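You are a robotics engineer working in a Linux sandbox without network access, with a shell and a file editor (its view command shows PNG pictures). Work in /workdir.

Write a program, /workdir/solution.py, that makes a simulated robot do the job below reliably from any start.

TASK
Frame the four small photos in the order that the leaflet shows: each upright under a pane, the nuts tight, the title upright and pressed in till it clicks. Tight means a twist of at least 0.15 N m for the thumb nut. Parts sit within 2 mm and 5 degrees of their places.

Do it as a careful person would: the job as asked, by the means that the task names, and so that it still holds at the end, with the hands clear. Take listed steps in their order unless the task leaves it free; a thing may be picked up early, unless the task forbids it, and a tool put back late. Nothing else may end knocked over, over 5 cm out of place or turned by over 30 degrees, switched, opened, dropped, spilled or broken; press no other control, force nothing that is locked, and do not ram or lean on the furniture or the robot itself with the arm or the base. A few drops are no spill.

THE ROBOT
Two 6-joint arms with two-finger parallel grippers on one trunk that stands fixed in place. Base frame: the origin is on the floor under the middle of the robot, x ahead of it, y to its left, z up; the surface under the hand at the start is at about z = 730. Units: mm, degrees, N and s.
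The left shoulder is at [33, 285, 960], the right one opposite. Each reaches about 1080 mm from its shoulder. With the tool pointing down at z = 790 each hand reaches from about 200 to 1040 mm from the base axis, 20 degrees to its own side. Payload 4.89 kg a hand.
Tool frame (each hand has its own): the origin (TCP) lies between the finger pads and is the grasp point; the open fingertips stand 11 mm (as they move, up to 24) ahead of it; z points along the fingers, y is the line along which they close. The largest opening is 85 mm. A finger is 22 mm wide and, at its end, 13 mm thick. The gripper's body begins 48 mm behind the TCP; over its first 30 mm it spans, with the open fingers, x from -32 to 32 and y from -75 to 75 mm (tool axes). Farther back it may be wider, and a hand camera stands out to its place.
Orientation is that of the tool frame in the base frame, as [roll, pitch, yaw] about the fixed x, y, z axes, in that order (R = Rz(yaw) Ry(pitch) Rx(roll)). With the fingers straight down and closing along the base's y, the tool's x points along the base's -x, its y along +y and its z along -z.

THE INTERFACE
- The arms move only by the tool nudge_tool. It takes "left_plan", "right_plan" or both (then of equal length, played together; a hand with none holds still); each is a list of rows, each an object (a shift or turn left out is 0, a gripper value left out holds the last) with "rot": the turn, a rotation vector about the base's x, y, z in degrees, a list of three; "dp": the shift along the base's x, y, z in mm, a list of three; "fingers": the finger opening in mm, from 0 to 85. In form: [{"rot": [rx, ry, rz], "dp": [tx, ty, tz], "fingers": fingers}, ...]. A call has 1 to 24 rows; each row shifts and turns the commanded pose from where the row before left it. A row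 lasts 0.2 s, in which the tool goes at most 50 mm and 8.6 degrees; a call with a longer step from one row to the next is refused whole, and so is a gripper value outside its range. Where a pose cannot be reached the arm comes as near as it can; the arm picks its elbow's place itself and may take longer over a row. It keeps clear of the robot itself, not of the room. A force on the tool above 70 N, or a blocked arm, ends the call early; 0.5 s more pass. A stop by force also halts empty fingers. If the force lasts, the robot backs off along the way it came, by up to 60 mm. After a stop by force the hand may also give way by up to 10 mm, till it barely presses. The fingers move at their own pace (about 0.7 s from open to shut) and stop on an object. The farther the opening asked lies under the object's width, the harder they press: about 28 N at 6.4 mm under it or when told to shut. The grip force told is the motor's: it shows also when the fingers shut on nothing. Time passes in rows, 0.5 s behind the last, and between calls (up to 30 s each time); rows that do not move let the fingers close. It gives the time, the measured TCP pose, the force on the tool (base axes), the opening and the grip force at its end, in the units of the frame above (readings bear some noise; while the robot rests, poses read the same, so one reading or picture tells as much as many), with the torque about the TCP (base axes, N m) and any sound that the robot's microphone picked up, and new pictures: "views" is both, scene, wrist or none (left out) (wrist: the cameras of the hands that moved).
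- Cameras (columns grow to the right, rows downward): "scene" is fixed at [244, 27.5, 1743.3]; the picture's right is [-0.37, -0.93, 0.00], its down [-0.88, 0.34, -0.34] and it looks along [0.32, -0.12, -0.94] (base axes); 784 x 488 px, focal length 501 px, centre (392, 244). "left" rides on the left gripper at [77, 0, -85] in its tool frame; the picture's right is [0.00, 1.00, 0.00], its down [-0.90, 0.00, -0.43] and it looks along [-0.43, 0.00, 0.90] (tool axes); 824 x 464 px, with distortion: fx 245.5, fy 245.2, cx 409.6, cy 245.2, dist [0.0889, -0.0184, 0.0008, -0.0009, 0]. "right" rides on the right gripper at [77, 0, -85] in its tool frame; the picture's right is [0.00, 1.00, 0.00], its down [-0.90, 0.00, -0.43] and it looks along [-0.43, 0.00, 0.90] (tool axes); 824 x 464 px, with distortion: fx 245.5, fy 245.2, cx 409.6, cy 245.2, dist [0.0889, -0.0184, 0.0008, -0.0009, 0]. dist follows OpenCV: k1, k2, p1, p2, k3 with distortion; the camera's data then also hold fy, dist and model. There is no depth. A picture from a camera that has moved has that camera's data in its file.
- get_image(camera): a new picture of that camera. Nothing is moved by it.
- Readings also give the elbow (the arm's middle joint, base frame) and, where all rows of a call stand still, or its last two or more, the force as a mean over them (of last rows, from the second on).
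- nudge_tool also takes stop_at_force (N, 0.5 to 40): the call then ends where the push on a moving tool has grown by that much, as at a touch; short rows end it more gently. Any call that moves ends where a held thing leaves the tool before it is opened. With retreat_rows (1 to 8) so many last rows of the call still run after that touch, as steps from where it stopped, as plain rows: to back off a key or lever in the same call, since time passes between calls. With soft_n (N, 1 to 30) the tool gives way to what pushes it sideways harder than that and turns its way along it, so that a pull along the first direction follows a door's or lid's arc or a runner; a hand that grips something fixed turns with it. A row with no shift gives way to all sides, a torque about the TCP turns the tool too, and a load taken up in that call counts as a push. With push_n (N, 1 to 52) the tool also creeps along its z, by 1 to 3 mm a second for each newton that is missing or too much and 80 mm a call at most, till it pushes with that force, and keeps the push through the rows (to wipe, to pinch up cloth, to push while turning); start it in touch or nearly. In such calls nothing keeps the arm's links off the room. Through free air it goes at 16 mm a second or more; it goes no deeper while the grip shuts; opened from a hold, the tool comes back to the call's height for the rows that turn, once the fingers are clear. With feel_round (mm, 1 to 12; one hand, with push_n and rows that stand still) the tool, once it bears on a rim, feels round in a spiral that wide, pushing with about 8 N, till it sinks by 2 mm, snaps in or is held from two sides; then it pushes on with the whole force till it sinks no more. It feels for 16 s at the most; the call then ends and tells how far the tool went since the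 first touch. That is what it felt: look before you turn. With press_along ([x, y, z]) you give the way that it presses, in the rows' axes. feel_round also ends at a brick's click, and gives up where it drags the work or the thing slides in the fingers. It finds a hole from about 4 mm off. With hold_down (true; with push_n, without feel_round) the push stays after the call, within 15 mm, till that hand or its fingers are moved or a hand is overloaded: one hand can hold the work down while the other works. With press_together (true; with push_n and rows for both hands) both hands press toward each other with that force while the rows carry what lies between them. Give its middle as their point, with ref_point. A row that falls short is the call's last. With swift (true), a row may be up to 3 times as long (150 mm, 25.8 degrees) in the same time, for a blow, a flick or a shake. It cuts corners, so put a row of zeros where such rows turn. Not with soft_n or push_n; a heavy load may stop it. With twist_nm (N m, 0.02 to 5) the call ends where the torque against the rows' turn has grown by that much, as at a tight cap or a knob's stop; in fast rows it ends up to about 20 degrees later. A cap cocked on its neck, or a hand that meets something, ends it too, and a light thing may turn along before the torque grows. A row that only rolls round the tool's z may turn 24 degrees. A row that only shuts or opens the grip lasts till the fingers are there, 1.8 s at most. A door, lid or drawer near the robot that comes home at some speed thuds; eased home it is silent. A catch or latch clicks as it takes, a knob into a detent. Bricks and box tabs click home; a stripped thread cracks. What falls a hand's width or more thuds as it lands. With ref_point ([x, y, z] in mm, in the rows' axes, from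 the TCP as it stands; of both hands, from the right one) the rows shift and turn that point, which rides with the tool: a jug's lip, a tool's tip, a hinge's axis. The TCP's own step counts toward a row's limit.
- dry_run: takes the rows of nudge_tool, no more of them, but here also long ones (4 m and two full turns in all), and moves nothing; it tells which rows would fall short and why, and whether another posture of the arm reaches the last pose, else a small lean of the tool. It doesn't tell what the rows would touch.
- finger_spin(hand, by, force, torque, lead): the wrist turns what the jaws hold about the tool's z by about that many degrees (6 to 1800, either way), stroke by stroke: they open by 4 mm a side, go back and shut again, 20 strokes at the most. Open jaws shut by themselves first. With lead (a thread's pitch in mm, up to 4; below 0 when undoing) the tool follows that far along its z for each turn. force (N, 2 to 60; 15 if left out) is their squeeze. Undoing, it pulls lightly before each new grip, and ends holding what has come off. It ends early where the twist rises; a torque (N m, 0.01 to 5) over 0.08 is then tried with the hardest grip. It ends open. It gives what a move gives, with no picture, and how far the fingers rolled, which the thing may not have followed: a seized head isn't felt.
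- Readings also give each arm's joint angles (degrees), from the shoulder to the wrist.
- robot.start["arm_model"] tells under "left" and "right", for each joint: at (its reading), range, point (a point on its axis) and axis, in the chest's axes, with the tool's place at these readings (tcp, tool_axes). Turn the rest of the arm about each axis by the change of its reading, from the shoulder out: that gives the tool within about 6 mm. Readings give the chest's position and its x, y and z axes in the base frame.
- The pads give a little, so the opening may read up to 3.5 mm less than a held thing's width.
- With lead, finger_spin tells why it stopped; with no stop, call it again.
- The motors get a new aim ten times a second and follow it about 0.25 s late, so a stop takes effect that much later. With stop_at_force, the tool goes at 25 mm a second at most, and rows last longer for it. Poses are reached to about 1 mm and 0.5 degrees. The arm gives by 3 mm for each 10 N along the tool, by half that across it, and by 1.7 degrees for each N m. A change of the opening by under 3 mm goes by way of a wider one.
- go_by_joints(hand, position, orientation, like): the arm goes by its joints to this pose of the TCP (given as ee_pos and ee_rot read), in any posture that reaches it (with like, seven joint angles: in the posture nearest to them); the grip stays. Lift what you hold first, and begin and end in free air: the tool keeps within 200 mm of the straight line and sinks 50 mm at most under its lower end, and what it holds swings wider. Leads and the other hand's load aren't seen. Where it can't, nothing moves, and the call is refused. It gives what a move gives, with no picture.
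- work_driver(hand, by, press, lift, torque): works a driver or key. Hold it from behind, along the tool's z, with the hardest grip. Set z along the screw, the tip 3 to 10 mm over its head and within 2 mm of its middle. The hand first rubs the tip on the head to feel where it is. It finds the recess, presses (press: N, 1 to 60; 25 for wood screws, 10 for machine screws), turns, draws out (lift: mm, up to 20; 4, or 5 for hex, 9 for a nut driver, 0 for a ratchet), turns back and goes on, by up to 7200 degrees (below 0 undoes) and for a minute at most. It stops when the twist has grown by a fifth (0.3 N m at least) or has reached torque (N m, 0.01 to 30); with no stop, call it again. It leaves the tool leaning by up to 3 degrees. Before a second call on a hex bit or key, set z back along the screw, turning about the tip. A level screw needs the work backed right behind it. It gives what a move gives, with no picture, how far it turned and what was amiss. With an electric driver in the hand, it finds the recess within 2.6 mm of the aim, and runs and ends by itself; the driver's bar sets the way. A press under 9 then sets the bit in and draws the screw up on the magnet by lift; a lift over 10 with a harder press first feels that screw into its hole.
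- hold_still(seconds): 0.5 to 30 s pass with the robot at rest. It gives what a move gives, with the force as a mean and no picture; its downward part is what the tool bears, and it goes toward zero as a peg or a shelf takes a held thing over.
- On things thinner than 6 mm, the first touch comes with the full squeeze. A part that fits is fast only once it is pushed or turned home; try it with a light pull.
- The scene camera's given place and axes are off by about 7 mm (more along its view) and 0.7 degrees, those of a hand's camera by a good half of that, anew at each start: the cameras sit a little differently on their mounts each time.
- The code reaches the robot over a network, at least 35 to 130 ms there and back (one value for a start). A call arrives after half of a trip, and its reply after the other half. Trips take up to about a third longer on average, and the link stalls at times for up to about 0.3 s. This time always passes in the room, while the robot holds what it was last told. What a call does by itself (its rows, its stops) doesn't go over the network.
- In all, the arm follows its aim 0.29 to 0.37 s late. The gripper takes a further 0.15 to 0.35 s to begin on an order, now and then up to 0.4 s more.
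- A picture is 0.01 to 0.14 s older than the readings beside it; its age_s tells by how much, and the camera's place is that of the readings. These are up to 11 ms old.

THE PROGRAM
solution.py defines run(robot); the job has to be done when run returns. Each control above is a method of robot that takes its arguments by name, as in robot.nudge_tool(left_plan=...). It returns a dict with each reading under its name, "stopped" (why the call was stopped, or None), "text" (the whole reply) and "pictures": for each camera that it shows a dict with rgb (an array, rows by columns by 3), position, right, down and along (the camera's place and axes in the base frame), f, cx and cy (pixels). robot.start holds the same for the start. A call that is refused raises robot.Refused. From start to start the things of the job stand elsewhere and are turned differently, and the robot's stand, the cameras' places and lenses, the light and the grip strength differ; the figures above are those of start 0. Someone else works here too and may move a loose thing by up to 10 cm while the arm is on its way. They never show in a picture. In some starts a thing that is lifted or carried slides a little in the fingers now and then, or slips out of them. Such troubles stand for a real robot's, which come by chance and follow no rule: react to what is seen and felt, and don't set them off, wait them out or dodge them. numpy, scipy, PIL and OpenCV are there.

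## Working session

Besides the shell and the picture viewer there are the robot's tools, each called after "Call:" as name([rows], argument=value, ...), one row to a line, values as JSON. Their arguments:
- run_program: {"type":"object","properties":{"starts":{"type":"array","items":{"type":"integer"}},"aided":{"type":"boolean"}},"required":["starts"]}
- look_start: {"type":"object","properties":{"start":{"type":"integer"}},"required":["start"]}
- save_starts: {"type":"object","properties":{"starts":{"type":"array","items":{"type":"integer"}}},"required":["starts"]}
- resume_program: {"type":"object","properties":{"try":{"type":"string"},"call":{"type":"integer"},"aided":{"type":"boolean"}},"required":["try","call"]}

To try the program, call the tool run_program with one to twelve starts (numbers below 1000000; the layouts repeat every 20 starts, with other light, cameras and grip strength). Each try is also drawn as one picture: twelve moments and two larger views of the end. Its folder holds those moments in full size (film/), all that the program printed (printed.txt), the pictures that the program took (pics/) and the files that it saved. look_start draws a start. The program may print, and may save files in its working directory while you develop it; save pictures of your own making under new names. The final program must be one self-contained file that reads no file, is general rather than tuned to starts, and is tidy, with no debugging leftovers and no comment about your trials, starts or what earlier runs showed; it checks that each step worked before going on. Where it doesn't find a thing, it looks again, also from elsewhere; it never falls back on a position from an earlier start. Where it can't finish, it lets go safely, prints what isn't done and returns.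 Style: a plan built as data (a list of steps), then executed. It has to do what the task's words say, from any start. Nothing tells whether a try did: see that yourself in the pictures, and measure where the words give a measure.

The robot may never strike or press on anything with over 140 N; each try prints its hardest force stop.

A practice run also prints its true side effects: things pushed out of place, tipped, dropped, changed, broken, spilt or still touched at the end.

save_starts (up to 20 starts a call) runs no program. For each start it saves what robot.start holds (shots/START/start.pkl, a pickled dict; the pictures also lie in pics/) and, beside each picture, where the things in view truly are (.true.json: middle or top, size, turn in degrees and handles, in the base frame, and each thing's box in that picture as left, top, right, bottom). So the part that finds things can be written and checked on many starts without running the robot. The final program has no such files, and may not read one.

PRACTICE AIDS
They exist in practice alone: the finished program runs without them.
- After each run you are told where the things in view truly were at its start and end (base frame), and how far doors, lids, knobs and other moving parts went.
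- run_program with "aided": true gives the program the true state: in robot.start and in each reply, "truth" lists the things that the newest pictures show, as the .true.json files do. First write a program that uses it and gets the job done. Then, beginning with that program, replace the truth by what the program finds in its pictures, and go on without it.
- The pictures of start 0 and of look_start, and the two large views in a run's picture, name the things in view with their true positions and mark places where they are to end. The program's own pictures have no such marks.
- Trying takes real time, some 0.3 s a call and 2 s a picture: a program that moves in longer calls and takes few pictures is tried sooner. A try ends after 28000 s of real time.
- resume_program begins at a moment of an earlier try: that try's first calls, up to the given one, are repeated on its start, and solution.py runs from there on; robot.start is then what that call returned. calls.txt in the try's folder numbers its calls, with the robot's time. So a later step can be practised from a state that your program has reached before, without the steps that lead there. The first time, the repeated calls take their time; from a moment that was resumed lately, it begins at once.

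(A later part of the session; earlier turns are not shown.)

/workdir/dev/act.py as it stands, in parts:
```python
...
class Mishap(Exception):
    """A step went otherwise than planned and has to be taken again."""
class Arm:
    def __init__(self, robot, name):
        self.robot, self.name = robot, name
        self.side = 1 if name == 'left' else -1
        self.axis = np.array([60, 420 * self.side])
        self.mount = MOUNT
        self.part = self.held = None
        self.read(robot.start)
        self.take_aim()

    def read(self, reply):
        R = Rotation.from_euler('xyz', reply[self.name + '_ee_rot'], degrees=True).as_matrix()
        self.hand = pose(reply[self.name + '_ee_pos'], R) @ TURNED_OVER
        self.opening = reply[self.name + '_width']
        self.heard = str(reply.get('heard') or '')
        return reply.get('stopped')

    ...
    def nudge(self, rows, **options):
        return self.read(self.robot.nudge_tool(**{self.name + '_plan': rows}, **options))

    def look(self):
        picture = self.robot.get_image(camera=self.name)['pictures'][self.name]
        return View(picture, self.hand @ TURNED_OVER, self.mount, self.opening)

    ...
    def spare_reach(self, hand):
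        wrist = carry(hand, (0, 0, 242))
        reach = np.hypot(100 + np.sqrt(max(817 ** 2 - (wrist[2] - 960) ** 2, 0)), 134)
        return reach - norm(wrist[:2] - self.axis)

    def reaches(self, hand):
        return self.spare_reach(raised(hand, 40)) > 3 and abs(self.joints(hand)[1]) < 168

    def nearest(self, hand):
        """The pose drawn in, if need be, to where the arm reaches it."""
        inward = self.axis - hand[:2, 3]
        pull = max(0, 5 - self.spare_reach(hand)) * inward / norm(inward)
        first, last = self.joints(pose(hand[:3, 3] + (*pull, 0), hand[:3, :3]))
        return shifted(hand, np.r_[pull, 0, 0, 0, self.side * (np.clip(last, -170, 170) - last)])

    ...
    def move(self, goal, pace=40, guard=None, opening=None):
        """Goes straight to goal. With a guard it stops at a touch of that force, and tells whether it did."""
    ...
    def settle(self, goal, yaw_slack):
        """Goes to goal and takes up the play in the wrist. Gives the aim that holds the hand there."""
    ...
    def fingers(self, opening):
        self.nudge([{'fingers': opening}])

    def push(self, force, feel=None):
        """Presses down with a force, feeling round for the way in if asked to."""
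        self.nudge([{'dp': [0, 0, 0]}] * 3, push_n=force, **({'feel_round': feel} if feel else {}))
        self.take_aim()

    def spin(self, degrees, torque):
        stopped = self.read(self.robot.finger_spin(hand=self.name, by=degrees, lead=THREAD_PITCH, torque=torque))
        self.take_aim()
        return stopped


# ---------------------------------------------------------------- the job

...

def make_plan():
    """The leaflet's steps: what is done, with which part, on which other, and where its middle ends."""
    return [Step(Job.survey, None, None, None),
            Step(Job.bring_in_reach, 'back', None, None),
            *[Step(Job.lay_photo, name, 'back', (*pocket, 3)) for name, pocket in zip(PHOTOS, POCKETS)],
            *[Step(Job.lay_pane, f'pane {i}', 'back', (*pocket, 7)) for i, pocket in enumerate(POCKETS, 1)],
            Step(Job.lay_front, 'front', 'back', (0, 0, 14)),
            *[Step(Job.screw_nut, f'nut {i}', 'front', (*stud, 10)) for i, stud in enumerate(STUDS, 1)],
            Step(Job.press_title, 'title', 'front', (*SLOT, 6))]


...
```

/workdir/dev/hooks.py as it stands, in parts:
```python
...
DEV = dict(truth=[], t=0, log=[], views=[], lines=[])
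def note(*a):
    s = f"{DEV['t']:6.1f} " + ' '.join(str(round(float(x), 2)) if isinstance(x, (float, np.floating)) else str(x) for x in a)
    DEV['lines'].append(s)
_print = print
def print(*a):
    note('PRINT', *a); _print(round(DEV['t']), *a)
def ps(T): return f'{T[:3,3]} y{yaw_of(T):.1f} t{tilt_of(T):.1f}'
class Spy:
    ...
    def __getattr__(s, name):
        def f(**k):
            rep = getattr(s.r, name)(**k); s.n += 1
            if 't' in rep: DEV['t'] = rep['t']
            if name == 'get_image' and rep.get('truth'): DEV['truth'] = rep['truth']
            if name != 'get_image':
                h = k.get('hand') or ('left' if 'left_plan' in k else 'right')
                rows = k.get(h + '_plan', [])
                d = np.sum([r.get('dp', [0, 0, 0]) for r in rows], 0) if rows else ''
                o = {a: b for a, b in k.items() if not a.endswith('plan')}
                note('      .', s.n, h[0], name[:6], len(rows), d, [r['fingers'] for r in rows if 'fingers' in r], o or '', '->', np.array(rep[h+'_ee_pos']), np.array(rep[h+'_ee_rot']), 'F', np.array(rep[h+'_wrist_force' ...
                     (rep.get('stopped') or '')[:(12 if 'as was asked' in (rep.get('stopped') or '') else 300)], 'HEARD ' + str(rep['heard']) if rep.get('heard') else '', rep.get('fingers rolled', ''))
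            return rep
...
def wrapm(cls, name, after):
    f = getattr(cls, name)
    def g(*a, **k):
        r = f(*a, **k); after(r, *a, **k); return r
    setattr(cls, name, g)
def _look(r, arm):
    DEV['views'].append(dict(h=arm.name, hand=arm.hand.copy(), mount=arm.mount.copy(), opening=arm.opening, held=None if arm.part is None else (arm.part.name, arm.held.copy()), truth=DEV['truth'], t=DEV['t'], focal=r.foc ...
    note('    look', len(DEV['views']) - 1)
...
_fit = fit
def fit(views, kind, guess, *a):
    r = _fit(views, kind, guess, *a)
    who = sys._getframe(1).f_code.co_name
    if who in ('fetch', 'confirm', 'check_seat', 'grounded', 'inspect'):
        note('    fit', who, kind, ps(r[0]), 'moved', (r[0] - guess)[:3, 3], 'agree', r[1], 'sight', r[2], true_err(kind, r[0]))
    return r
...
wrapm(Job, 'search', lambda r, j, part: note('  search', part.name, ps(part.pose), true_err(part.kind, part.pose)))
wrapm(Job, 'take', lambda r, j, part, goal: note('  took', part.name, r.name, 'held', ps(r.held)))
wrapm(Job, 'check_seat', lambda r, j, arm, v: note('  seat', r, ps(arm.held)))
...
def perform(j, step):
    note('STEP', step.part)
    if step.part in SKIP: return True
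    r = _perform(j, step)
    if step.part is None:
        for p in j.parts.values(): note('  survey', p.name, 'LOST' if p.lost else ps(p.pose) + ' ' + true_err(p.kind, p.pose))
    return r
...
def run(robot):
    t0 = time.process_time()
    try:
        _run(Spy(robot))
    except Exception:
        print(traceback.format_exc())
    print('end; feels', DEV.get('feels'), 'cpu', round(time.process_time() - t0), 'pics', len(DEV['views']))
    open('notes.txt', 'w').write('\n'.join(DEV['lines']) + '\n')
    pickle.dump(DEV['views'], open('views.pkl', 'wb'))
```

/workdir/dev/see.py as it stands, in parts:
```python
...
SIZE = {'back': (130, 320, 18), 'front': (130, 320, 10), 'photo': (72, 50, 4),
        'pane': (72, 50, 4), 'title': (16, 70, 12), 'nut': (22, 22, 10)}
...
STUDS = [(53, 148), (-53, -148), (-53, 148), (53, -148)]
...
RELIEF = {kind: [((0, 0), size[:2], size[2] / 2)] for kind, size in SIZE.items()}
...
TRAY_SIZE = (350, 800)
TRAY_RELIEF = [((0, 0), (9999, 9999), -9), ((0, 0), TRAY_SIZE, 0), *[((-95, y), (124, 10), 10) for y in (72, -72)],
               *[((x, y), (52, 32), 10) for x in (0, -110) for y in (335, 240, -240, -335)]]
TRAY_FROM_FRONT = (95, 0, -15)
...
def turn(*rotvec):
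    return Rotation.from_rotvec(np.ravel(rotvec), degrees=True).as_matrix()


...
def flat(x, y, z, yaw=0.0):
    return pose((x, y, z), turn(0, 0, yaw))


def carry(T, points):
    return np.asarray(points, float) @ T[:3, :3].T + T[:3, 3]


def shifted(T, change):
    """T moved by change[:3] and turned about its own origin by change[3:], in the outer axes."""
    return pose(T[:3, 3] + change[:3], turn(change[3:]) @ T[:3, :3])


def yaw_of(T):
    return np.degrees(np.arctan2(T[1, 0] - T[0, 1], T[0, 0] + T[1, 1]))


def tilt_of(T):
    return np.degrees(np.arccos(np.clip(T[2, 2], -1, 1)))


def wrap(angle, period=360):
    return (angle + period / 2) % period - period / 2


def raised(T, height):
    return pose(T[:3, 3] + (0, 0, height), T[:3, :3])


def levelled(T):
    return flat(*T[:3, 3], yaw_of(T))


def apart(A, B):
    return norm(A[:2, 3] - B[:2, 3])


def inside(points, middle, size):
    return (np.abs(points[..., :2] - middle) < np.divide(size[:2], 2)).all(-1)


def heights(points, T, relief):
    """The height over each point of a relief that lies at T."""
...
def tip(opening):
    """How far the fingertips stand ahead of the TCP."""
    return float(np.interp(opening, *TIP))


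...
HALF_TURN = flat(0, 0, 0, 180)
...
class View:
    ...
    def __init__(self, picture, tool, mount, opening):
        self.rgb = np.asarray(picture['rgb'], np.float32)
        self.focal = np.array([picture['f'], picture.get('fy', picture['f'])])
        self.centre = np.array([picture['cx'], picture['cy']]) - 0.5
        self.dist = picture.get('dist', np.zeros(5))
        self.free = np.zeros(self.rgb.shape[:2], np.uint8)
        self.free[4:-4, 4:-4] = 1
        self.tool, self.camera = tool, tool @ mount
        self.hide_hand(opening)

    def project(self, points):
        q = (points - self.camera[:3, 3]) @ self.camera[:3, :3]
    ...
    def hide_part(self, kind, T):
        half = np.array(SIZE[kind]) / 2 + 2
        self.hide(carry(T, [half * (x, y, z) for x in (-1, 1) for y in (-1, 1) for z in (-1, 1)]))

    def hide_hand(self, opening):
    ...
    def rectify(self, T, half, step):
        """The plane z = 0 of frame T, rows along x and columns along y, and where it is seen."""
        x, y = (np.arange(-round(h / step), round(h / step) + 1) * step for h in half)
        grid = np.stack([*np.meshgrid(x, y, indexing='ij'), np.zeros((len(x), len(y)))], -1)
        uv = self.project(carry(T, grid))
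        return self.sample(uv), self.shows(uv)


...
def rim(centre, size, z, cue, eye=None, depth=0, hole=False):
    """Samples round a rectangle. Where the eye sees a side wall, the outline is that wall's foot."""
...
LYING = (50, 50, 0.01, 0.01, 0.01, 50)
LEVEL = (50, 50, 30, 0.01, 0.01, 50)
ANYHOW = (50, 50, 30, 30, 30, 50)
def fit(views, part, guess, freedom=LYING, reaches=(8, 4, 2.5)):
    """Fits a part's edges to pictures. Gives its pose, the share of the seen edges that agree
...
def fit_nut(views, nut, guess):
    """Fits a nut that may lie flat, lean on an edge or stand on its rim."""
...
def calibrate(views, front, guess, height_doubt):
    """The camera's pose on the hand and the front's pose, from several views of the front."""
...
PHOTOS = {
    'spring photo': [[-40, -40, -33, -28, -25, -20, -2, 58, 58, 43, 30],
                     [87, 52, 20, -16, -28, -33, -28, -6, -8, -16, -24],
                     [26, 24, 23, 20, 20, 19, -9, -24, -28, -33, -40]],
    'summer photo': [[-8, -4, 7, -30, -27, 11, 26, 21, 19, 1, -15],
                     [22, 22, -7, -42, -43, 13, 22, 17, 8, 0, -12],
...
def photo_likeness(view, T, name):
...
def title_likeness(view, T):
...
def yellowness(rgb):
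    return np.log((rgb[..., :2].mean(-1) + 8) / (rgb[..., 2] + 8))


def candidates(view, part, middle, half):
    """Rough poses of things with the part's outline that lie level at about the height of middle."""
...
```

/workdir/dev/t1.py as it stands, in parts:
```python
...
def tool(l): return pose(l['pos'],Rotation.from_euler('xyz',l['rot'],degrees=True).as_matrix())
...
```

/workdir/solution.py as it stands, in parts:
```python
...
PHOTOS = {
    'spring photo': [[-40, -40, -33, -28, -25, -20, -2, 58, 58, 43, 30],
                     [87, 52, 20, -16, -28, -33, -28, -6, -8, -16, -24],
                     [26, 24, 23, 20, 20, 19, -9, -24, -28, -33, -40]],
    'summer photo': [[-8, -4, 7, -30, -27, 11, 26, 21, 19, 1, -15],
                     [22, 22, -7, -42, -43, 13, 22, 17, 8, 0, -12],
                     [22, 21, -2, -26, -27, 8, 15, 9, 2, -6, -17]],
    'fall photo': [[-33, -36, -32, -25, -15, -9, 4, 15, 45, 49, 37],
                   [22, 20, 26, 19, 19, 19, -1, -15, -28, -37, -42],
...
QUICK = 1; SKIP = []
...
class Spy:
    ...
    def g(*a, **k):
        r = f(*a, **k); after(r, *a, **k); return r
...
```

```bash
cd /workdir/dev; python - <<'EOF'
s = open('act_v1.py').read()
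head = s[:s.index("# ---------------------------------------------------------------- the job")]
head = head.replace("self.part = self.held = None", "self.part = self.held = self.grasp = None")
head = head.replace("""        return self.read(self.robot.nudge_tool(**{self.name + '_plan': rows}, **options))
""", """        try:
            return self.read(self.robot.nudge_tool(**{self.name + '_plan': rows}, **options))
        except self.robot.Refused as refusal:
            raise Mishap(str(refusal)) from refusal
""")
body = '''# ---------------------------------------------------------------- parts and grips

# Where a part may be gripped: the place in its frame, the hand's turn, and its width there.
# It is mounted from the first of its grips; the others serve where it is hemmed in.
Grip = namedtuple('Grip', 'x y yaw width')
CARD_GRIPS = [Grip(x, 0, 0, 50) for x in (0, 12, -12, 24, -24)] + [Grip(0, y, 90, 72) for y in (0, 13, -13)]
GRIPS = {'photo': CARD_GRIPS, 'pane': CARD_GRIPS, 'front': [Grip(0, 0, 0, 30)], 'back': [Grip(-14, 0, 0, 21)],
         'title': [Grip(0, y, 90, 16) for y in (0, 20, -20)] + [Grip(0, 0, 0, 70)], 'nut': [Grip(0, 0, 0, 22)]}

# How far the fingertips should, and must at least, reach down a part's sides.
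DEPTH = {'photo': (7, 2.5), 'pane': (4.5, 2.5), 'front': (8, 5), 'back': (6, 3), 'title': (5, 3), 'nut': (8, 5)}

SPARE_OPENING = 11
PITCH_RANGE = (-22, 35)
HAND_CORNERS = np.array([(x, y, z) for x, z, half in ((32, 48, 75), (-32, 48, 75), (-95, 70, 65))
                         for y in (-half, 0, half)], float)

# A way to take a part up: the hand's pose, the width gripped, and whether the part can be mounted from it.
Grasp = namedtuple('Grasp', 'hand width direct cost')
Step = namedtuple('Step', 'action part base place')

THREAD_PITCH = 1.0
TIGHT = 0.15
TRIES = 10


class Part:
    """What is known of a part. Once mounted, it goes where its base goes."""

    def __init__(self, name):
        self.name = name
        self.kind = next(kind for kind in SIZE if kind in name)
        self.height = SIZE[self.kind][2]
        self.base = self.place = self.own_pose = None
        self.lost, self.mounted = True, False
        self.filled = 0
        self.false_leads = []

    @property
    def goal(self):
        return self.base.pose @ self.place

    @property
    def pose(self):
        return self.goal if self.mounted else self.own_pose

    @pose.setter
    def pose(self, T):
        if self.mounted:
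            self.base.pose = T @ inv(self.place)
        else:
            self.own_pose = T

    def half_height(self, T):
        x, y, z = np.abs(T[2, :3]) * SIZE[self.kind] / 2
        return z + (np.hypot(x, y) if self.kind == 'nut' else x + y)

    def hold(self, grip, yaw=0, pitch=0):
        """The hand's pose for a grip, in the part's frame."""
        reach = tip(grip.width) - DEPTH[self.kind][0] + self.height / 2
        return flat(grip.x, grip.y, 0, grip.yaw + yaw) @ pose(R=turn(0, pitch, 0)) @ pose((0, 0, reach))

    def turns(self):
        return range(0, 360, 15 if self.kind == 'nut' else 180)

    def alike(self, T):
        """The poses that are as good as T."""
        return [T @ flat(0, 0, 0, a) for a in self.turns()] if self.kind in ('nut', 'pane') else [T]


def grid(xs, ys, z=0):
    return np.array([(x, y, z) for x in xs for y in ys], float)


def fingertips(width, margin):
    """Points, in the hand's frame, over all that the fingertips sweep as they close on a width."""
    across = np.linspace(width / 2 + 2, (width + SPARE_OPENING) / 2 + 13 + margin, 6)
    return grid(np.linspace(-11 - margin, 11 + margin, 7), np.r_[across, -across], -tip(width))


def pitch_cost(pitch):
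    """Leaning the hand is awkward, the more so toward the side of its camera."""
    return pitch ** 2 / (50 if pitch > 0 else 20)


# ---------------------------------------------------------------- the job

class Job:
    def __init__(self, robot, plan):
        self.arms = [Arm(robot, 'left'), Arm(robot, 'right')]
        self.parts = {step.part: Part(step.part) for step in plan if step.part}
        for step in plan:
            if step.base:
                self.parts[step.part].base, self.parts[step.part].place = self.parts[step.base], pose(step.place)
        self.front, self.back = self.parts['front'], self.parts['back']
        self.tray = flat(650, 0, 740)

    # ------------------------------------------------------------ getting about

    def clear_height(self, arm):
        """The hand's height at which its fingers and its load pass over the studs."""
        below = 25
        if arm.part is not None:
            load = arm.aim @ arm.held
            below = max(below, arm.aim[2, 3] - load[2, 3] + arm.part.half_height(load))
        return self.tray[2, 3] + 46 + below

    def rise(self, arm, opening=None):
        lift = self.clear_height(arm) - arm.aim[2, 3]
        if lift > 3:
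            arm.move(arm.nearest(raised(arm.aim, lift)), pace=20)
        if opening is not None and abs(arm.opening - opening) > 3:
            arm.fingers(opening)

    def park(self, arm):
        home = flat(450, 520 * arm.side, 1000)
        if apart(arm.aim, home) > 20:
            self.rise(arm)
            arm.move(arm.nearest(raised(arm.aim, max(0, 900 - arm.aim[2, 3]))))
            arm.move(home)

    def travel(self, arm, hand, opening=None):
        """Takes the hand over everything to above a pose, with the other arm out of the way."""
        self.park(self.arms[arm is self.arms[0]])
        self.rise(arm)
        arm.move(arm.nearest(raised(hand, max(0, self.clear_height(arm) - hand[2, 3]))), opening=opening)

    def nearer_arm(self, T):
        return max(self.arms, key=lambda arm: arm.spare_reach(levelled(T)))

    def overlook(self, arm, x, y, yaw=0):
        """A wide view of the place x, y on the parts board."""
        self.travel(arm, self.tray @ flat(min(x + 20, 200), y, 240, yaw), opening=85)
        return arm.look()

    def ground(self, points, but):
        """The height of whatever is known to lie under each point, one part aside."""
        layers = [heights(points, self.tray, TRAY_RELIEF)]
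        for part in self.parts.values():
            if part is not but and not part.lost:
                T = part.pose
                layers.append(heights(points, raised(T, part.half_height(T) - part.height / 2), RELIEF[part.kind]))
        return np.max(layers, 0)

    def headroom(self, T, points, but):
        """How far points given in the frame T keep above the ground."""
        points = carry(T, points)
        return (points[:, 2] - self.ground(points, but)).min()

    # ------------------------------------------------------------ finding things

    def sightings(self, views, part):
        """Where the pictures may show a part, the likeliest first."""
        found = []
        height = self.tray[2, 3] + part.height / 2 + (10 if part.kind in ('photo', 'pane', 'front') else 0)
        for view in views:
            if SIZE[part.kind] not in view.candidates:
                view.candidates[SIZE[part.kind]] = candidates(view, part, (*view.tool[:2, 3], height), (230, 300))
            for rough, score in view.candidates[SIZE[part.kind]]:
                T, quality = (rough, score) if part.kind == 'nut' else self.appraise(view, part, rough)
                if quality > 0.5 and self.plausible(view, part, T):
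                    astray = max(0, *(np.abs(carry(inv(self.tray), T[:3, 3])[:2]) - np.divide(TRAY_SIZE, 2) - 20))
                    astray += 0 if part.pose is None else apart(T, part.pose) / 5
                    found.append((quality - astray / 200, T))
        return [T for _, T in sorted(found, key=lambda f: -f[0])]

    def appraise(self, view, part, rough):
        """Fits a part to a rough pose, either way round, and rates the likeness from 0 to 1."""
        T, agreement, in_sight = fit([view], part, rough, (20, 20, 5, 0.01, 0.01, 9))
        T, likeness = self.upright([view], part, T)
        if part.kind == 'title':
            likeness = 0.75 + 0.25 * likeness
        return T, agreement * min(1, in_sight / 0.7) * likeness

    def upright(self, views, part, T):
        """The pose turned to match the part's face, and how well the face matches."""
        if part.kind == 'pane':
            pictured = max(photo_likeness(views[-1], U, name) for name in PHOTOS for U in (T, T @ HALF_TURN))
            return T, float(pictured < 0.88)
        if part.kind == 'photo':
            rate = lambda U: 4 * max(photo_likeness(v, U, part.name) for v in views) - 3
        elif part.kind == 'title':
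            rate = lambda U: min(1, max(title_likeness(v, U) for v in views) / 0.75)
        else:
            return T, 1.0
        return max(((U, rate(U)) for U in (T, T @ HALF_TURN)), key=lambda f: f[1])

    def plausible(self, view, part, T):
        """Not a drawing on the leaflet, not a thing of another job, and not a part known already."""
        x, y, _ = carry(inv(self.tray), T[:3, 3])
        if part is not self.front and not (-260 < x < 330 and abs(y) < TRAY_SIZE[1] / 2 + 100):
            return False
        if part is not self.front and x > TRAY_SIZE[0] / 2 + 20:
            around = view.rectify(T, np.array(SIZE[part.kind][:2]) / 2 + 15, 2.0)[0]
            if np.median(yellowness(around)) < np.median(yellowness(view.rgb[:280:8, ::8])) - 0.15:
                return False
        for other in self.parts.values():
            if other is not part and not other.lost and other.kind not in ('front', 'back'):
                if SIZE[other.kind] == SIZE[part.kind] and apart(T, other.pose) < 15:
                    return False
                if part.kind == 'nut' and not other.mounted and inside(carry(inv(other.pose), T[:3, 3]), 0, SIZE[other.kind]):
                    return False
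        return sum(apart(T, lead) < 12 for lead in part.false_leads) < 2

    def search(self, part):
        """Looks for a part round its last place, and then all over the table."""
        spots = [(x, y) for y in (0, 250, -250) for x in (-50, 190)]
        if part.pose is not None:
            x, y, _ = carry(inv(self.tray), part.pose[:3, 3])
            spots.sort(key=lambda s: np.hypot(s[0] - x, s[1] - y))
            spots = [(x, y), (x + 70, y), (x - 70, y)] + spots
        for yaw in 0, 40, -40:
            for x, y in spots:
                arm = self.nearer_arm(self.tray @ flat(x, y, 0))
                found = self.sightings([self.overlook(arm, x, y, yaw)], part)
                if found:
                    part.pose, part.lost = found[0], False
                    return
            part.false_leads.clear()
        raise Mishap(f'the {part.name} is nowhere to be seen')

    def inspect(self, arm, part, yaw):
        """Measures a part from close by, in two views. Tells whether it is there."""
        big = part.kind in ('front', 'back')
        above = flat(*part.pose[:3, 3], yaw)
        aside = np.sign(carry(inv(above), (*arm.axis, 0))[1])
        views = []
        for offset in [(15, 40 * aside, 130), (15, 0, 100)] if big else [(5, 50 * aside, 80), (0, 0, 55)]:
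            self.travel(arm, above @ pose(offset), opening=85)
            views.append(arm.look())
        if part.kind == 'nut':
            near = [T for T, score in candidates(views[1], part, part.pose[:3, 3], (40, 40))
                    if score > 0.5 and apart(T, part.pose) < 16]
            T, agreement, in_sight = fit_nut(views, part, near[0] if near else part.pose)
        else:
            fits = [fit(views, part, raised(part.pose, dz), LEVEL if part is self.back else ANYHOW, (12, 7, 4, 2.5))
                    for dz in (0, -8, 8)]
            T, agreement, in_sight = max(fits, key=lambda f: f[1])
        T, likeness = self.upright(views, part, T)
        if agreement < 0.62 or in_sight < 0.5 or likeness < 0.6:
            part.false_leads.append(part.pose)
            part.lost = True
            return False
        part.pose = self.grounded(views, part, T)
        return True

    def grounded(self, views, part, T):
        """A part that lies nearly level at the height of its support is fitted as lying on it."""
        if tilt_of(T) > {'nut': 10, 'front': 1.5}.get(part.kind, 3):
            return T
        under = carry(T, grid(*(np.linspace(-0.4, 0.4, 17) * side for side in SIZE[part.kind][:2])))
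        z = self.ground(under, part).max() + part.height / 2
        if part.mounted or part is self.back:
            z = part.goal[2, 3] if part.mounted else self.tray[2, 3] + part.height / 2
        z = z if abs(z - T[2, 3]) < 3 else T[2, 3]
        return fit(views, part, flat(*T[:2, 3], z, yaw_of(T)), LYING, (4, 2.5))[0]

    def locate(self, part, arm=None):
        for _ in range(6):
            if part.lost:
                self.search(part)
            if self.inspect(arm or self.nearer_arm(part.pose), part, 0):
                return
        raise Mishap(f'the {part.name} could not be made out')

    def track(self, view, base):
        """Follows small shifts of the back or the front in a close view; after a large one it counts as lost."""
        T, agreement, _ = fit([view], base, base.pose)
        spot = pose(carry(inv(T), view.tool[:3, 3]) * (1, 1, 0))
        shift = (T @ spot - base.pose @ spot)[:3, 3]
        if agreement < 0.55 or norm(shift) > 4 or abs(wrap(yaw_of(T) - yaw_of(base.pose))) > 1.2:
            base.lost = True
        else:
            base.pose = shifted(base.pose, np.r_[shift * min(1, 0.4 + norm(shift) / 3), 0, 0, 0])

    # ------------------------------------------------------------ the survey

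    def learn_camera(self, arm):
        """Works out how the arm's camera sits on its hand, from views of the front."""
        s, front = arm.side, self.front
        F = flat(*front.pose[:3, 3])
        self.travel(arm, F @ flat(50, 230 * s, 225), opening=85)
        views = [arm.look()]
        for offset, yaw, lean in (((-20, 70 * s, 128), 0, (0, 0)), ((0, 0, 120), 70 * s, (0, 10)),
                                  ((5, -80 * s, 106), -20 * s, (15 * s, 15)), ((0, 0, 120), -110 * s, (0, 10))):
            self.travel(arm, F @ flat(*offset, yaw) @ pose(R=turn(*lean, 0)))
            views.append(arm.look())
        first = arm is self.arms[0]
        mount, T, agreement = calibrate(views, front, front.pose, 99 if first else 0.1)
        if agreement < 0.8:
            front.lost = True
            raise Mishap('the views of the front do not agree')
        if first:
            top = self.feel_height(arm, raised(T, 5))
            mount, T, _ = calibrate(views, front, raised(T, top - 5 - T[2, 3]), 0.1)
            self.tray = (T if abs(yaw_of(T)) < 90 else T @ HALF_TURN) @ pose(TRAY_FROM_FRONT)
        arm.mount, front.pose = mount, T
        return views[0]

    def feel_height(self, arm, T):
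        """The height of the surface near T, felt with the shut fingertips."""
        hand = flat(*T[:2, 3], T[2, 3] + tip(0))
        self.travel(arm, hand, opening=0)
        arm.move(raised(hand, 8), pace=4, guard=3) or arm.move(raised(hand, -8), pace=0.8, guard=3)
        height = arm.hand[2, 3] - tip(0)
        self.rise(arm, 85)
        return height

    def survey(self, _):
        views = []
        for arm in self.arms:
            if self.front.lost:
                self.search(self.front)
            views += [self.learn_camera(arm), self.overlook(arm, 190, 250 * arm.side)]
        for part in sorted(self.parts.values(), key=lambda part: part.kind == 'nut'):
            if part.lost:
                for T in self.sightings(views, part)[:1]:
                    part.pose, part.lost = T, False

    # ------------------------------------------------------------ choosing grips and ways

    def grasps(self, arm, part):
        """The ways in which an arm can take a part up."""
        T, leaning = part.pose, tilt_of(part.pose) > 4
        if part.kind == 'nut' and not leaning:
            T = flat(*T[:3, 3])
        for index, grip in enumerate(GRIPS[part.kind]):
            for yaw in part.turns():
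                G = T @ flat(0, 0, 0, grip.yaw + yaw)
                if abs(G[2, 1]) > (0.2 if part.kind == 'nut' else 0.4):
                    continue
                plumb = np.degrees(np.arctan2(G[2, 0], G[2, 2]))
                for lean in {0, np.clip(-plumb, *PITCH_RANGE), -7, -14, -21, 12, 24} if leaning else (0, -7, -14, -21):
                    pitch = plumb + lean
                    grasp = self.fit_fingers(arm, part, T @ part.hold(grip, yaw, pitch), grip.width)
                    if grasp:
                        direct = index == 0 and abs(pitch) < 2 and not (leaning and part.kind == 'nut')
                        cost = grasp.cost + pitch_cost(lean) + pitch_cost(pitch) + abs(grip.x + grip.y) / 3
                        yield grasp._replace(direct=direct, cost=cost)
                        if not leaning:
                            break

    def fit_fingers(self, arm, part, hand, width):
        """A grasp with the fingers as deep as the ground lets them go, or None."""
        if not arm.reaches(hand) or self.headroom(hand, HAND_CORNERS, part) < 10:
            return None
        wanted, least = DEPTH[part.kind]
        short, short_with_margin = (max(0, 0.4 - self.headroom(hand, fingertips(width, m), part)) for m in (1.2, 5))
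        if wanted - short < least:
            return None
        cost = 10 * short + 3 * min(short_with_margin, 10) + abs(yaw_of(hand)) / 10 + apart(arm.aim, hand) / 100
        return Grasp(hand @ pose((0, 0, short)), width, False, cost)

    def placing(self, arm, part, held, goal):
        """The best hand pose that brings a part held in this way to its goal, or None."""
        hands = [T @ inv(held) for T in part.alike(goal)]
        hands = [hand for hand in hands if tilt_of(hand) < 4.5 and arm.reaches(hand)]
        return min(hands, key=lambda hand: abs(yaw_of(hand)), default=None)

    def route(self, part, goal):
        """The cheapest arm and grasp to take a part toward its goal."""
        options = []
        for arm in self.arms:
            for grasp in self.grasps(arm, part):
                there = self.placing(arm, part, inv(grasp.hand) @ part.pose, goal) if grasp.direct else None
                onward = 100 if there is None else abs(yaw_of(there)) / 8 + max(0, 20 - arm.spare_reach(there)) / 4
                options.append((arm, grasp._replace(cost=grasp.cost + onward)))
        if not options:
            part.lost = True
            raise Mishap(f'there is no way to grip the {part.name}')
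        return min(options, key=lambda option: option[1].cost)

    def resting_place(self, arm):
        """Where to set a held part down so that either hand can take it up afresh."""
        part = arm.part
        if part is self.back:
            return flat(*(arm.hand @ arm.held)[:2, 3], self.tray[2, 3] + 9, yaw_of(arm.hand @ arm.held))
        if part is self.front:
            spots = [self.tray @ inv(pose(TRAY_FROM_FRONT)) @ flat(0, 0, 0, a) for a in (0, 180)]
        elif part.kind in ('photo', 'pane'):
            spots = [self.front.pose @ flat(7, y, 7, a) for y in (0, 72, -72) for a in (0, 180)]
        else:
            spots = [self.tray @ flat(x, y, part.height / 2, a)
                     for x in (-95, -60) for y in (0, 135, -135) for a in range(0, 360, 30)]
        pitch = -np.degrees(np.arctan2(arm.held[0, 2], arm.held[2, 2]))
        overturn = pose(R=turn(0, np.clip(pitch, *PITCH_RANGE) - pitch, 0))
        holds = [part.hold(GRIPS[part.kind][0], yaw) for yaw in part.turns()[::6 if part.kind == 'nut' else 1]]
        around = grid(*(np.linspace(-0.5, 0.5, 15) * (side + 40) for side in SIZE[part.kind][:2]), -part.height / 2)
        options = []
        for spot in spots:
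            hand = spot @ inv(arm.held)
            hand = hand @ pose(arm.held[:3, 3]) @ overturn @ pose(-arm.held[:3, 3])
            if arm.reaches(hand):
                onward = any(other.reaches(spot @ hold) and self.placing(other, part, inv(hold), part.goal) is not None
                             for other in self.arms for hold in holds)
                crowded = self.headroom(spot, around, part) < -1.5
                cost = 300 * crowded + 100 * (not onward) + abs(yaw_of(hand)) / 10 + apart(spot, part.goal) / 100
                options.append((cost, hand @ arm.held))
        return min(options, key=lambda option: option[0])[1]

    # ------------------------------------------------------------ taking up and setting down

    def holding(self, arm):
        return arm.part is not None and -5 < arm.opening - arm.grasp.width < 4

    def check_hold(self, arm):
        if not self.holding(arm):
            raise Mishap(f'the {arm.part.name} is not in the fingers')

    def take(self, part, goal):
        """Takes a part up and lifts it. Gives the arm that holds it."""
        for _ in range(6):
            if part.lost:
                self.search(part)
            try:
                arm, grasp = self.route(part, goal)
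                yaw = yaw_of(grasp.hand)
            except Mishap:
                arm, yaw, part.lost = self.nearer_arm(part.pose), 0, False
            if self.inspect(arm, part, yaw):
                chosen, grasp = self.route(part, goal)
                if chosen is arm:
                    break
        else:
            raise Mishap(f'the {part.name} could not be made out')
        hand = grasp.hand
        self.travel(arm, hand)
        arm.fingers(grasp.width + SPARE_OPENING)
        if arm.move(raised(hand, 10), pace=5, guard=6) or arm.move(hand, pace=2, guard=5):
            if arm.hand[2, 3] - hand[2, 3] > 2:
                raise Mishap(f'the fingers met something beside the {part.name}')
            arm.move(raised(arm.aim, 2))
        elif part.kind == 'pane':
            for _ in range(4):
                if abs(arm.hand[2, 3] - hand[2, 3]) > 0.5:
                    arm.move(raised(hand, 1))
                    arm.move(hand)
        arm.fingers(grasp.width - 10)
        planned, found = inv(hand) @ part.pose, inv(arm.hand) @ part.pose
        pitch = np.degrees(np.arctan2(found[0, 2], found[2, 2]))
        yaw = 0 if part.kind == 'nut' else round(yaw_of(planned) / 90) * 90
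        arm.part, arm.grasp = part, grasp
        arm.held = pose((found[0, 3], 0, found[2, 3]), turn(0, pitch, 0) @ turn(0, 0, yaw))
        self.check_hold(arm)
        arm.move(raised(arm.aim, 6), pace=3)
        self.rise(arm)
        self.check_hold(arm)
        return arm

    def check_seat(self, arm, view):
        """Measures how the held part sits in the fingers. Tells whether that is fit for mounting it."""
        part = arm.part
        freedom = (9, 9, 3, 2, 12, 3) if part.kind != 'nut' else (9, 9, 1, 12, 12, 12)
        free, agreement, _ = fit([view], part, arm.hand @ arm.held, freedom, (10, 5, 2.5))
        if agreement < 0.55:
            return part.kind == 'pane'
        change = inv(arm.hand) @ free
        if tilt_of(inv(arm.held) @ change) > (9 if part.kind == 'nut' else 3.5) or norm((change - arm.held)[:3, 3]) > 3.5:
            arm.held = change
            return False
        change = inv(arm.hand) @ fit([view], part, arm.hand @ arm.held, LYING, (5, 2.5))[0]
        if part is self.front:
            arm.held = change
        elif abs(change[0, 3] - arm.held[0, 3]) > 1:
            arm.held[0, 3] = change[0, 3]
        return True

    def let_go(self, arm):
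        arm.part.pose = arm.hand @ arm.held
        arm.fingers(arm.grasp.width + 7)
        arm.part = None
        self.rise(arm)

    def set_down(self, arm, spot):
        part = arm.part
        hand = spot @ inv(arm.held)
        self.swing(arm, hand)
        self.check_hold(arm)
        early = part.half_height(spot) - part.height / 2 + 7
        arm.move(raised(hand, early), pace=5, guard=5) or arm.move(raised(hand, -4), pace=1, guard=3)
        self.let_go(arm)
        part.pose = flat(*part.pose[:2, 3], spot[2, 3], yaw_of(part.pose))

    def swing(self, arm, hand):
        """Carries the held part to above a hand pose; the long front is turned where it was taken up."""
        if arm.part is self.front and abs(wrap(yaw_of(hand) - yaw_of(arm.aim))) > 20:
            self.travel(arm, arm.aim)
            self.travel(arm, self.tray @ pose((-95, 0, 0)) @ pose(R=inv(self.tray)[:3, :3] @ hand[:3, :3]))
        self.travel(arm, hand)

    def recover(self):
        """Empties the hands after a mishap."""
        for arm in self.arms:
            part = arm.part
            if self.holding(arm):
                try:
                    self.rise(arm)
                    self.set_down(arm, self.resting_place(arm))
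                except Mishap as mishap:
                    print(f'While setting the {part.name} down: {mishap}')
            if arm.part is not None:
                self.let_go(arm)
                part.pose = flat(*part.pose[:2, 3], self.tray[2, 3] + part.height / 2, yaw_of(part.pose))
                part.lost = True
            self.rise(arm)

    def fetch(self, part):
        """Brings a part to above its place, by way of a resting place where one grip will not do.
        Gives the arm and the hand pose in which the part would be home."""
        base = part.base
        for _ in range(5):
            if base.lost or part is self.front:
                self.locate(base)
                self.bring_in_reach()
            self.choose(part)
            arm = self.take(part, part.goal)
            hand = self.placing(arm, part, arm.held, part.goal) if arm.grasp.direct else None
            if hand is not None:
                self.swing(arm, hand)
                self.check_hold(arm)
                view = arm.look()
                seated = self.check_seat(arm, view)
                if part is not self.front:
                    view.hide_part(part.kind, arm.hand @ arm.held)
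                    self.track(view, base)
                hand = self.placing(arm, part, arm.held, part.goal)
                if seated and not base.lost and hand is not None:
                    return arm, hand
            self.set_down(arm, self.resting_place(arm))
        raise Mishap(f'the {part.name} could not be brought to its place')

    def choose(self, part):
        """Panes are alike and so are nuts: the name goes to the loose one that is handiest."""
        def cost(other):
            try:
                return 999 if other.lost else self.route(other, part.goal)[1].cost
            except Mishap:
                other.lost = False
                return 998

        if part.kind in ('pane', 'nut') and part.pose is None or part.kind in ('pane', 'nut') and not part.lost:
            best = min((p for p in self.parts.values() if p.kind == part.kind and not p.mounted), key=cost)
            part.pose, part.lost, best.pose, best.lost = best.pose, best.lost, part.pose, part.lost

    def lower(self, arm, hand, entry, force, feel, slack):
        """Lowers the held part into its place, feeling for the way in if it stops on the rim."""
        aim = arm.settle(raised(hand, entry + 3), 0.15 if arm.part is self.front else 0.5)
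        arm.move(raised(aim, -entry - 5.5), pace=1, guard=force)
        self.check_hold(arm)
        if arm.hand[2, 3] - hand[2, 3] > slack:
            arm.push(force + 2, feel)
            self.check_hold(arm)
        if arm.hand[2, 3] - hand[2, 3] > slack:
            raise Mishap(f'the {arm.part.name} does not go in')

    def confirm(self, arm, part):
        """Looks whether a part that has been let go sits in its place."""
        self.travel(arm, raised(arm.aim, 30), opening=85)
        view = arm.look()
        if part is not self.front:
            self.track(view, part.base)
        T, agreement, _ = fit([view], part, part.goal, LYING, (5, 2.5))
        T, likeness = self.upright([view], part, T)
        turned = 0 if part.kind == 'nut' else abs(wrap(yaw_of(T) - yaw_of(part.goal)))
        if part.kind == 'pane':
            return T
        if agreement < 0.55 or likeness < 0.5 or apart(T, part.goal) > 2 or turned > 3:
            raise Mishap(f'the {part.name} is not seen in its place')
        return T

    # ------------------------------------------------------------ the steps

    def bring_in_reach(self, back=None):
        """Slides the back board, as little as will do, till one arm or the other reaches every stud."""
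        def spare(T):
            return min(max(arm.spare_reach(T @ flat(x, y, 80)) for arm in self.arms) for x, y in STUDS)

        if back is not None:
            self.locate(back)
        back = self.back
        if self.front.mounted or spare(back.pose) > 4:
            return
        border = grid(np.linspace(-71, 71, 25), np.linspace(-166, 166, 56), -7)
        moves = [(x, y, a) for x in range(-120, 1, 4) for y in range(-40, 41, 10) for a in range(-12, 13, 4)]
        for x, y, a in sorted(moves, key=lambda m: np.hypot(*m[:2]) + abs(m[2])):
            spot = shifted(back.pose, np.array([x, y, 0, 0, 0, a]))
            if spare(spot) > 7 and self.headroom(spot, border, back) > 0:
                break
        else:
            raise Mishap('there is no room to bring the back board within reach')
        self.set_down(self.take(back, spot), spot)
        self.locate(back)
        if spare(back.pose) < 4:
            raise Mishap('the back board is still out of reach')

    def lay_photo(self, photo):
        arm, hand = self.fetch(photo)
        self.lower(arm, hand, entry=11, force=5, feel=3, slack=2.5)
        self.let_go(arm)
        self.confirm(arm, photo)
        photo.mounted = True
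        self.back.filled += 1

    def lay_pane(self, pane):
        arm, hand = self.fetch(pane)
        self.lower(arm, hand, entry=4, force=5, feel=3, slack=2)
        self.let_go(arm)
        self.confirm(arm, pane)
        pane.mounted = True

    def lay_front(self, front):
        arm, hand = self.fetch(front)
        self.lower(arm, hand, entry=19, force=7, feel=3, slack=1.5)
        self.let_go(arm)
        T = self.confirm(arm, front)
        front.mounted = True
        front.pose = T

    def screw_nut(self, nut):
        arm, hand = self.fetch(nut)
        self.lower(arm, raised(hand, 5.7), entry=3.3, force=4, feel=2, slack=1.2)
        for _ in range(6):
            stopped = arm.spin(1800, 0.25)
            if stopped:
                break
        nut.pose, arm.part = arm.hand @ arm.held, None
        self.travel(arm, flat(*arm.aim[:3, 3]))
        twist = re.search(r'([\\d.]+) N m', stopped or '')
        if 'torque asked' not in (stopped or '') and not (twist and float(twist[1]) > 1.15 * TIGHT):
            raise Mishap(f'the {nut.name} is not tight: {stopped}')
        self.confirm(arm, nut)
        nut.mounted = True

    def press_title(self, title):
        arm, hand = self.fetch(title)
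        arm.move(raised(arm.settle(raised(hand, 8), 0.3), -8), pace=1, guard=3)
        clicked = bool(arm.heard)
        for force, feel in (10, 2), (25, None):
            if not clicked:
                arm.push(force, feel)
                clicked = bool(arm.heard)
        self.check_hold(arm)
        if not clicked:
            raise Mishap('the title does not click in')
        self.let_go(arm)
        self.confirm(arm, title)
        title.mounted = True

    def perform(self, step):
        for _ in range(TRIES):
            try:
                step.action(self, self.parts.get(step.part))
                return True
            except Mishap as mishap:
                print(f'{step.part or "survey"}: {mishap}')
                self.recover()
        return False


'''
tail = s[s.index("def make_plan"):]
open('act.py','w').write(head + body + tail)
s = open('see.py').read()
s = s.replace("        self.hide_hand(opening)\n", "        self.hide_hand(opening)\n        self.candidates = {}\n", 1)
open('see.py','w').write(s)

s = open('hooks.py').read()
s = s.replace("def fit(views, kind, guess, *a):\n    r = _fit(views, kind, guess, *a)", "def fit(views, part, guess, *a):\n    r = _fit(views, part, guess, *a); kind = part.kind")
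s = s.replace("('fetch', 'confirm',", "('track', 'confirm',")
s = s.replace("truth=DEV['truth'], t=DEV['t'],", "truth=DEV['truth'], t=DEV['t'], filled=DEV['job'].back.filled,")
s = s.replace("    note('STEP', step.part)\n", "    note('STEP', step.part); DEV['job'] = j\n")
s = s.replace("            rep = getattr(s.r, name)(**k); s.n += 1\n", "            if DEV['t'] > CAP: raise TimeoutError('cap')\n            rep = getattr(s.r, name)(**k); s.n += 1\n")
s = s.replace("    except Exception:\n", "    except TimeoutError:\n        print('TIME CAP')\n    except Exception:\n")
s = s.replace("    note('PRINT', *a); _print(round(DEV['t']), *a)", "    note('PRINT', *a); _print(round(DEV['t']), ' '.join(map(str, a)).replace('; the commanded pose is now the measured one', ''))")
s = s.replace("wrapm(Job, 'take', lambda r, j, part, goal: note('  took', part.name, r.name, 'held', ps(r.held)))", "wrapm(Job, 'take', lambda r, j, part, goal: note('  took', part.name, r.name, 'held', ps(r.held), 'direct', r.grasp.direct, 'cost', r.grasp.cost))")
s += "\nTRIES = DEV_TRIES\n"
open('hooks.py','w').write(s)
EOF
cat > mk.sh <<'EOF'
#!/bin/bash
# usage: mk.sh final | mk.sh dev QUICK "SKIPLIST" CAP TRIES
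cd /workdir/dev
if [ "$1" = final ]; then cat see.py act.py > ../solution.py
else (cat see.py act.py; echo; echo "QUICK = ${2:-0}; SKIP = [${3}]; CAP = ${4:-1200}; DEV_TRIES = ${5:-4}"; cat hooks.py) > ../solution.py; fi
python -c "import sys; sys.path.insert(0,'/workdir'); import solution"
EOF
./mk.sh dev 1 "" 1100 4; python -m pyflakes ../solution.py 2>&1 | head
```

```text
python3.13: No module named pyflakes
```

```bash
cd /workdir/dev; python - <<'EOF'
s = open('act.py').read()
s = s.replace('''        """The cheapest arm and grasp to take a part toward its goal."""
        options = []
''', '''        """The cheapest arm and grasp to take a part toward its goal; the grasp has no hand if there is none."""
        options = [(self.nearer_arm(part.pose), Grasp(None, 0, False, 9999))]
''')
s = s.replace('''        if not options:
            part.lost = True
            raise Mishap(f'there is no way to grip the {part.name}')
        return min(options, key=lambda option: option[1].cost)''', '''        return min(options, key=lambda option: option[1].cost)''')
s = s.replace('''            try:
                arm, grasp = self.route(part, goal)
                yaw = yaw_of(grasp.hand)
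            except Mishap:
                arm, yaw, part.lost = self.nearer_arm(part.pose), 0, False
            if self.inspect(arm, part, yaw):
''', '''            arm, grasp = self.route(part, goal)
            if self.inspect(arm, part, 0 if grasp.hand is None else yaw_of(grasp.hand)):
''')
s = s.replace('''        hand = grasp.hand
        self.travel(arm, hand)
''', '''        hand = grasp.hand
        if hand is None:
            raise Mishap(f'there is no way to grip the {part.name}')
        self.travel(arm, hand)
''')
old = s[s.index("        def cost(other):"):s.index("            part.pose, part.lost, best.pose")]
s = s.replace(old, '''        if part.kind in ('pane', 'nut') and (part.pose is None or not part.lost):
            loose = [p for p in self.parts.values() if p.kind == part.kind and not p.mounted]
            best = min(loose, key=lambda p: 9000 if p.lost else self.route(p, part.goal)[1].cost)
''')
open('act.py','w').write(s)
EOF
./mk.sh dev 1 "" 1100 4; cat > /tmp/r.py <<'EOF'
import sys, time; sys.path.insert(0,'/workdir')
from solution import *
class R:
    start = {f'{h}_{k}': v for h in ('left','right') for k, v in dict(ee_pos=[600,200,1000], ee_rot=[180,0,180], width=85).items()}
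plan = make_plan(); j = Job(R, plan); j.tray = flat(625,-50,739)
def put(n, T): j.parts[n].pose = T; j.parts[n].lost = False
put('front', flat(530,-50,754)); put('back', flat(707,-50,748)); put('spring photo', flat(625,285,751,4)); put('pane 1', flat(515,-385,751,-3))
put('nut 1', flat(637,359,739,90) @ pose(R=turn(0,32,0))); put('nut 2', flat(697,156,744)); put('title', flat(725,-264,745,-32))
put('summer photo', flat(648,58,759,1)); put('fall photo', flat(713,-86,755,1) @ pose(R=turn(10,0,0))); put('nut 3', flat(438,297,741,0)@pose(R=turn(0,90,0)))
for n in j.parts:
    p = j.parts[n]
    if p.lost: continue
    t = time.time(); arm, g = j.route(p, p.goal if p.base else p.pose)
    print(n, arm.name, None if g.hand is None else ps(g.hand), g[1:], round(time.time() - t, 2))
    if g.hand is not None:
        arm.part = p; arm.held = inv(g.hand) @ p.pose; arm.hand = g.hand; r = j.resting_place(arm); print('    rest', ps(r), 'hand', ps(r @ inv(arm.held)))
EOF
python /tmp/r.py
```

```text
0 back right None (0, False, 9999) 0.13
0 spring photo left [625.  285.  766.9] y4.0 t0.0 (50, True, np.float64(1.2860022573334675)) 0.25
0     rest [537.  22. 761.] y-0.0 t0.0 hand [537.   22.  776.9] y0.0 t0.0
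0 summer photo left [624.   57.6 774.9] y1.0 t0.0 (50, False, np.float64(109.544275130044)) 0.82
0     rest [537. -50. 761.] y0.0 t0.0 hand [513.  -50.  776.9] y0.0 t0.0
0 fall photo left [713.1 -89.1 772.8] y1.0 t10.0 (50, True, np.float64(54.06219975729634)) 1.76
0     rest [537. -50. 761.] y-0.0 t0.0 hand [537. -50. 779.] y-0.0 t0.0
0 pane 1 right [ 515.  -385.   769.4] y-3.0 t0.0 (50, True, np.float64(6.211429607125504)) 0.21
0     rest [537.  22. 761.] y0.0 t0.0 hand [537.   22.  779.4] y0.0 t0.0
0 front left [530.  -50.  774.4] y0.0 t0.0 (30, True, np.float64(2.596150997149434)) 0.04
0     rest [530. -50. 754.] y0.0 t0.0 hand [530.  -50.  774.4] y0.0 t0.0
0 nut 1 left [637.  367.6 758.2] y90.0 t24.0 (22, np.False_, np.float64(127.38127200628412)) 0.38
0     rest [565.  85. 744.] y-0.0 t0.0 hand [562.1  85.  764.9] y0.0 t8.0
0 nut 2 left [697.  156.  765.1] y0.0 t0.0 (22, True, np.float64(1.0651291001564083)) 0.57
0     rest [ 530. -185.  744.] y0.0 t0.0 hand [ 530.  -185.   765.1] y0.0 t0.0
0 nut 3 right [445.5 297.  760.7] y180.0 t21.0 (22, np.False_, np.float64(257.8977594609467)) 0.15
0     rest [530.  85. 744.] y180.0 t34.0 hand [542.1  85.  761.2] y-0.0 t35.0
0 title right [ 725.  -264.   770.2] y58.0 t0.0 (16, True, np.float64(21.85542401875214)) 0.07
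0     rest [530. -50. 745.] y-90.0 t0.0 hand [530.  -50.  770.2] y-0.0 t0.0
```

```bash
cd /workdir/dev; python - <<'EOF'
s = open('act.py').read()
s = s.replace('''        """The ways in which an arm can take a part up."""
        T, leaning = part.pose, tilt_of(part.pose) > 4
        if part.kind == 'nut' and not leaning:
            T = flat(*T[:3, 3])
''', '''        """The ways in which an arm can take a part up."""
        T, leaning = part.pose, tilt_of(part.pose) > 4
        if part.kind == 'nut' and not leaning:
            T = flat(*T[:3, 3])
''')
s = s.replace('''        part.pose = self.grounded(views, part, T)
        return True
''', '''        if part.kind == 'nut' and tilt_of(T) > 75:
            way = np.degrees(np.arctan2(T[1, 2], T[0, 2]))
            T = flat(*T[:3, 3], wrap(way, 180) + 180) @ pose(R=turn(0, 90, 0))
        part.pose = self.grounded(views, part, T)
        return True
''')
open('act.py','w').write(s)
EOF
./mk.sh dev 1 "" 1100 4
```

```text
(no output)
```

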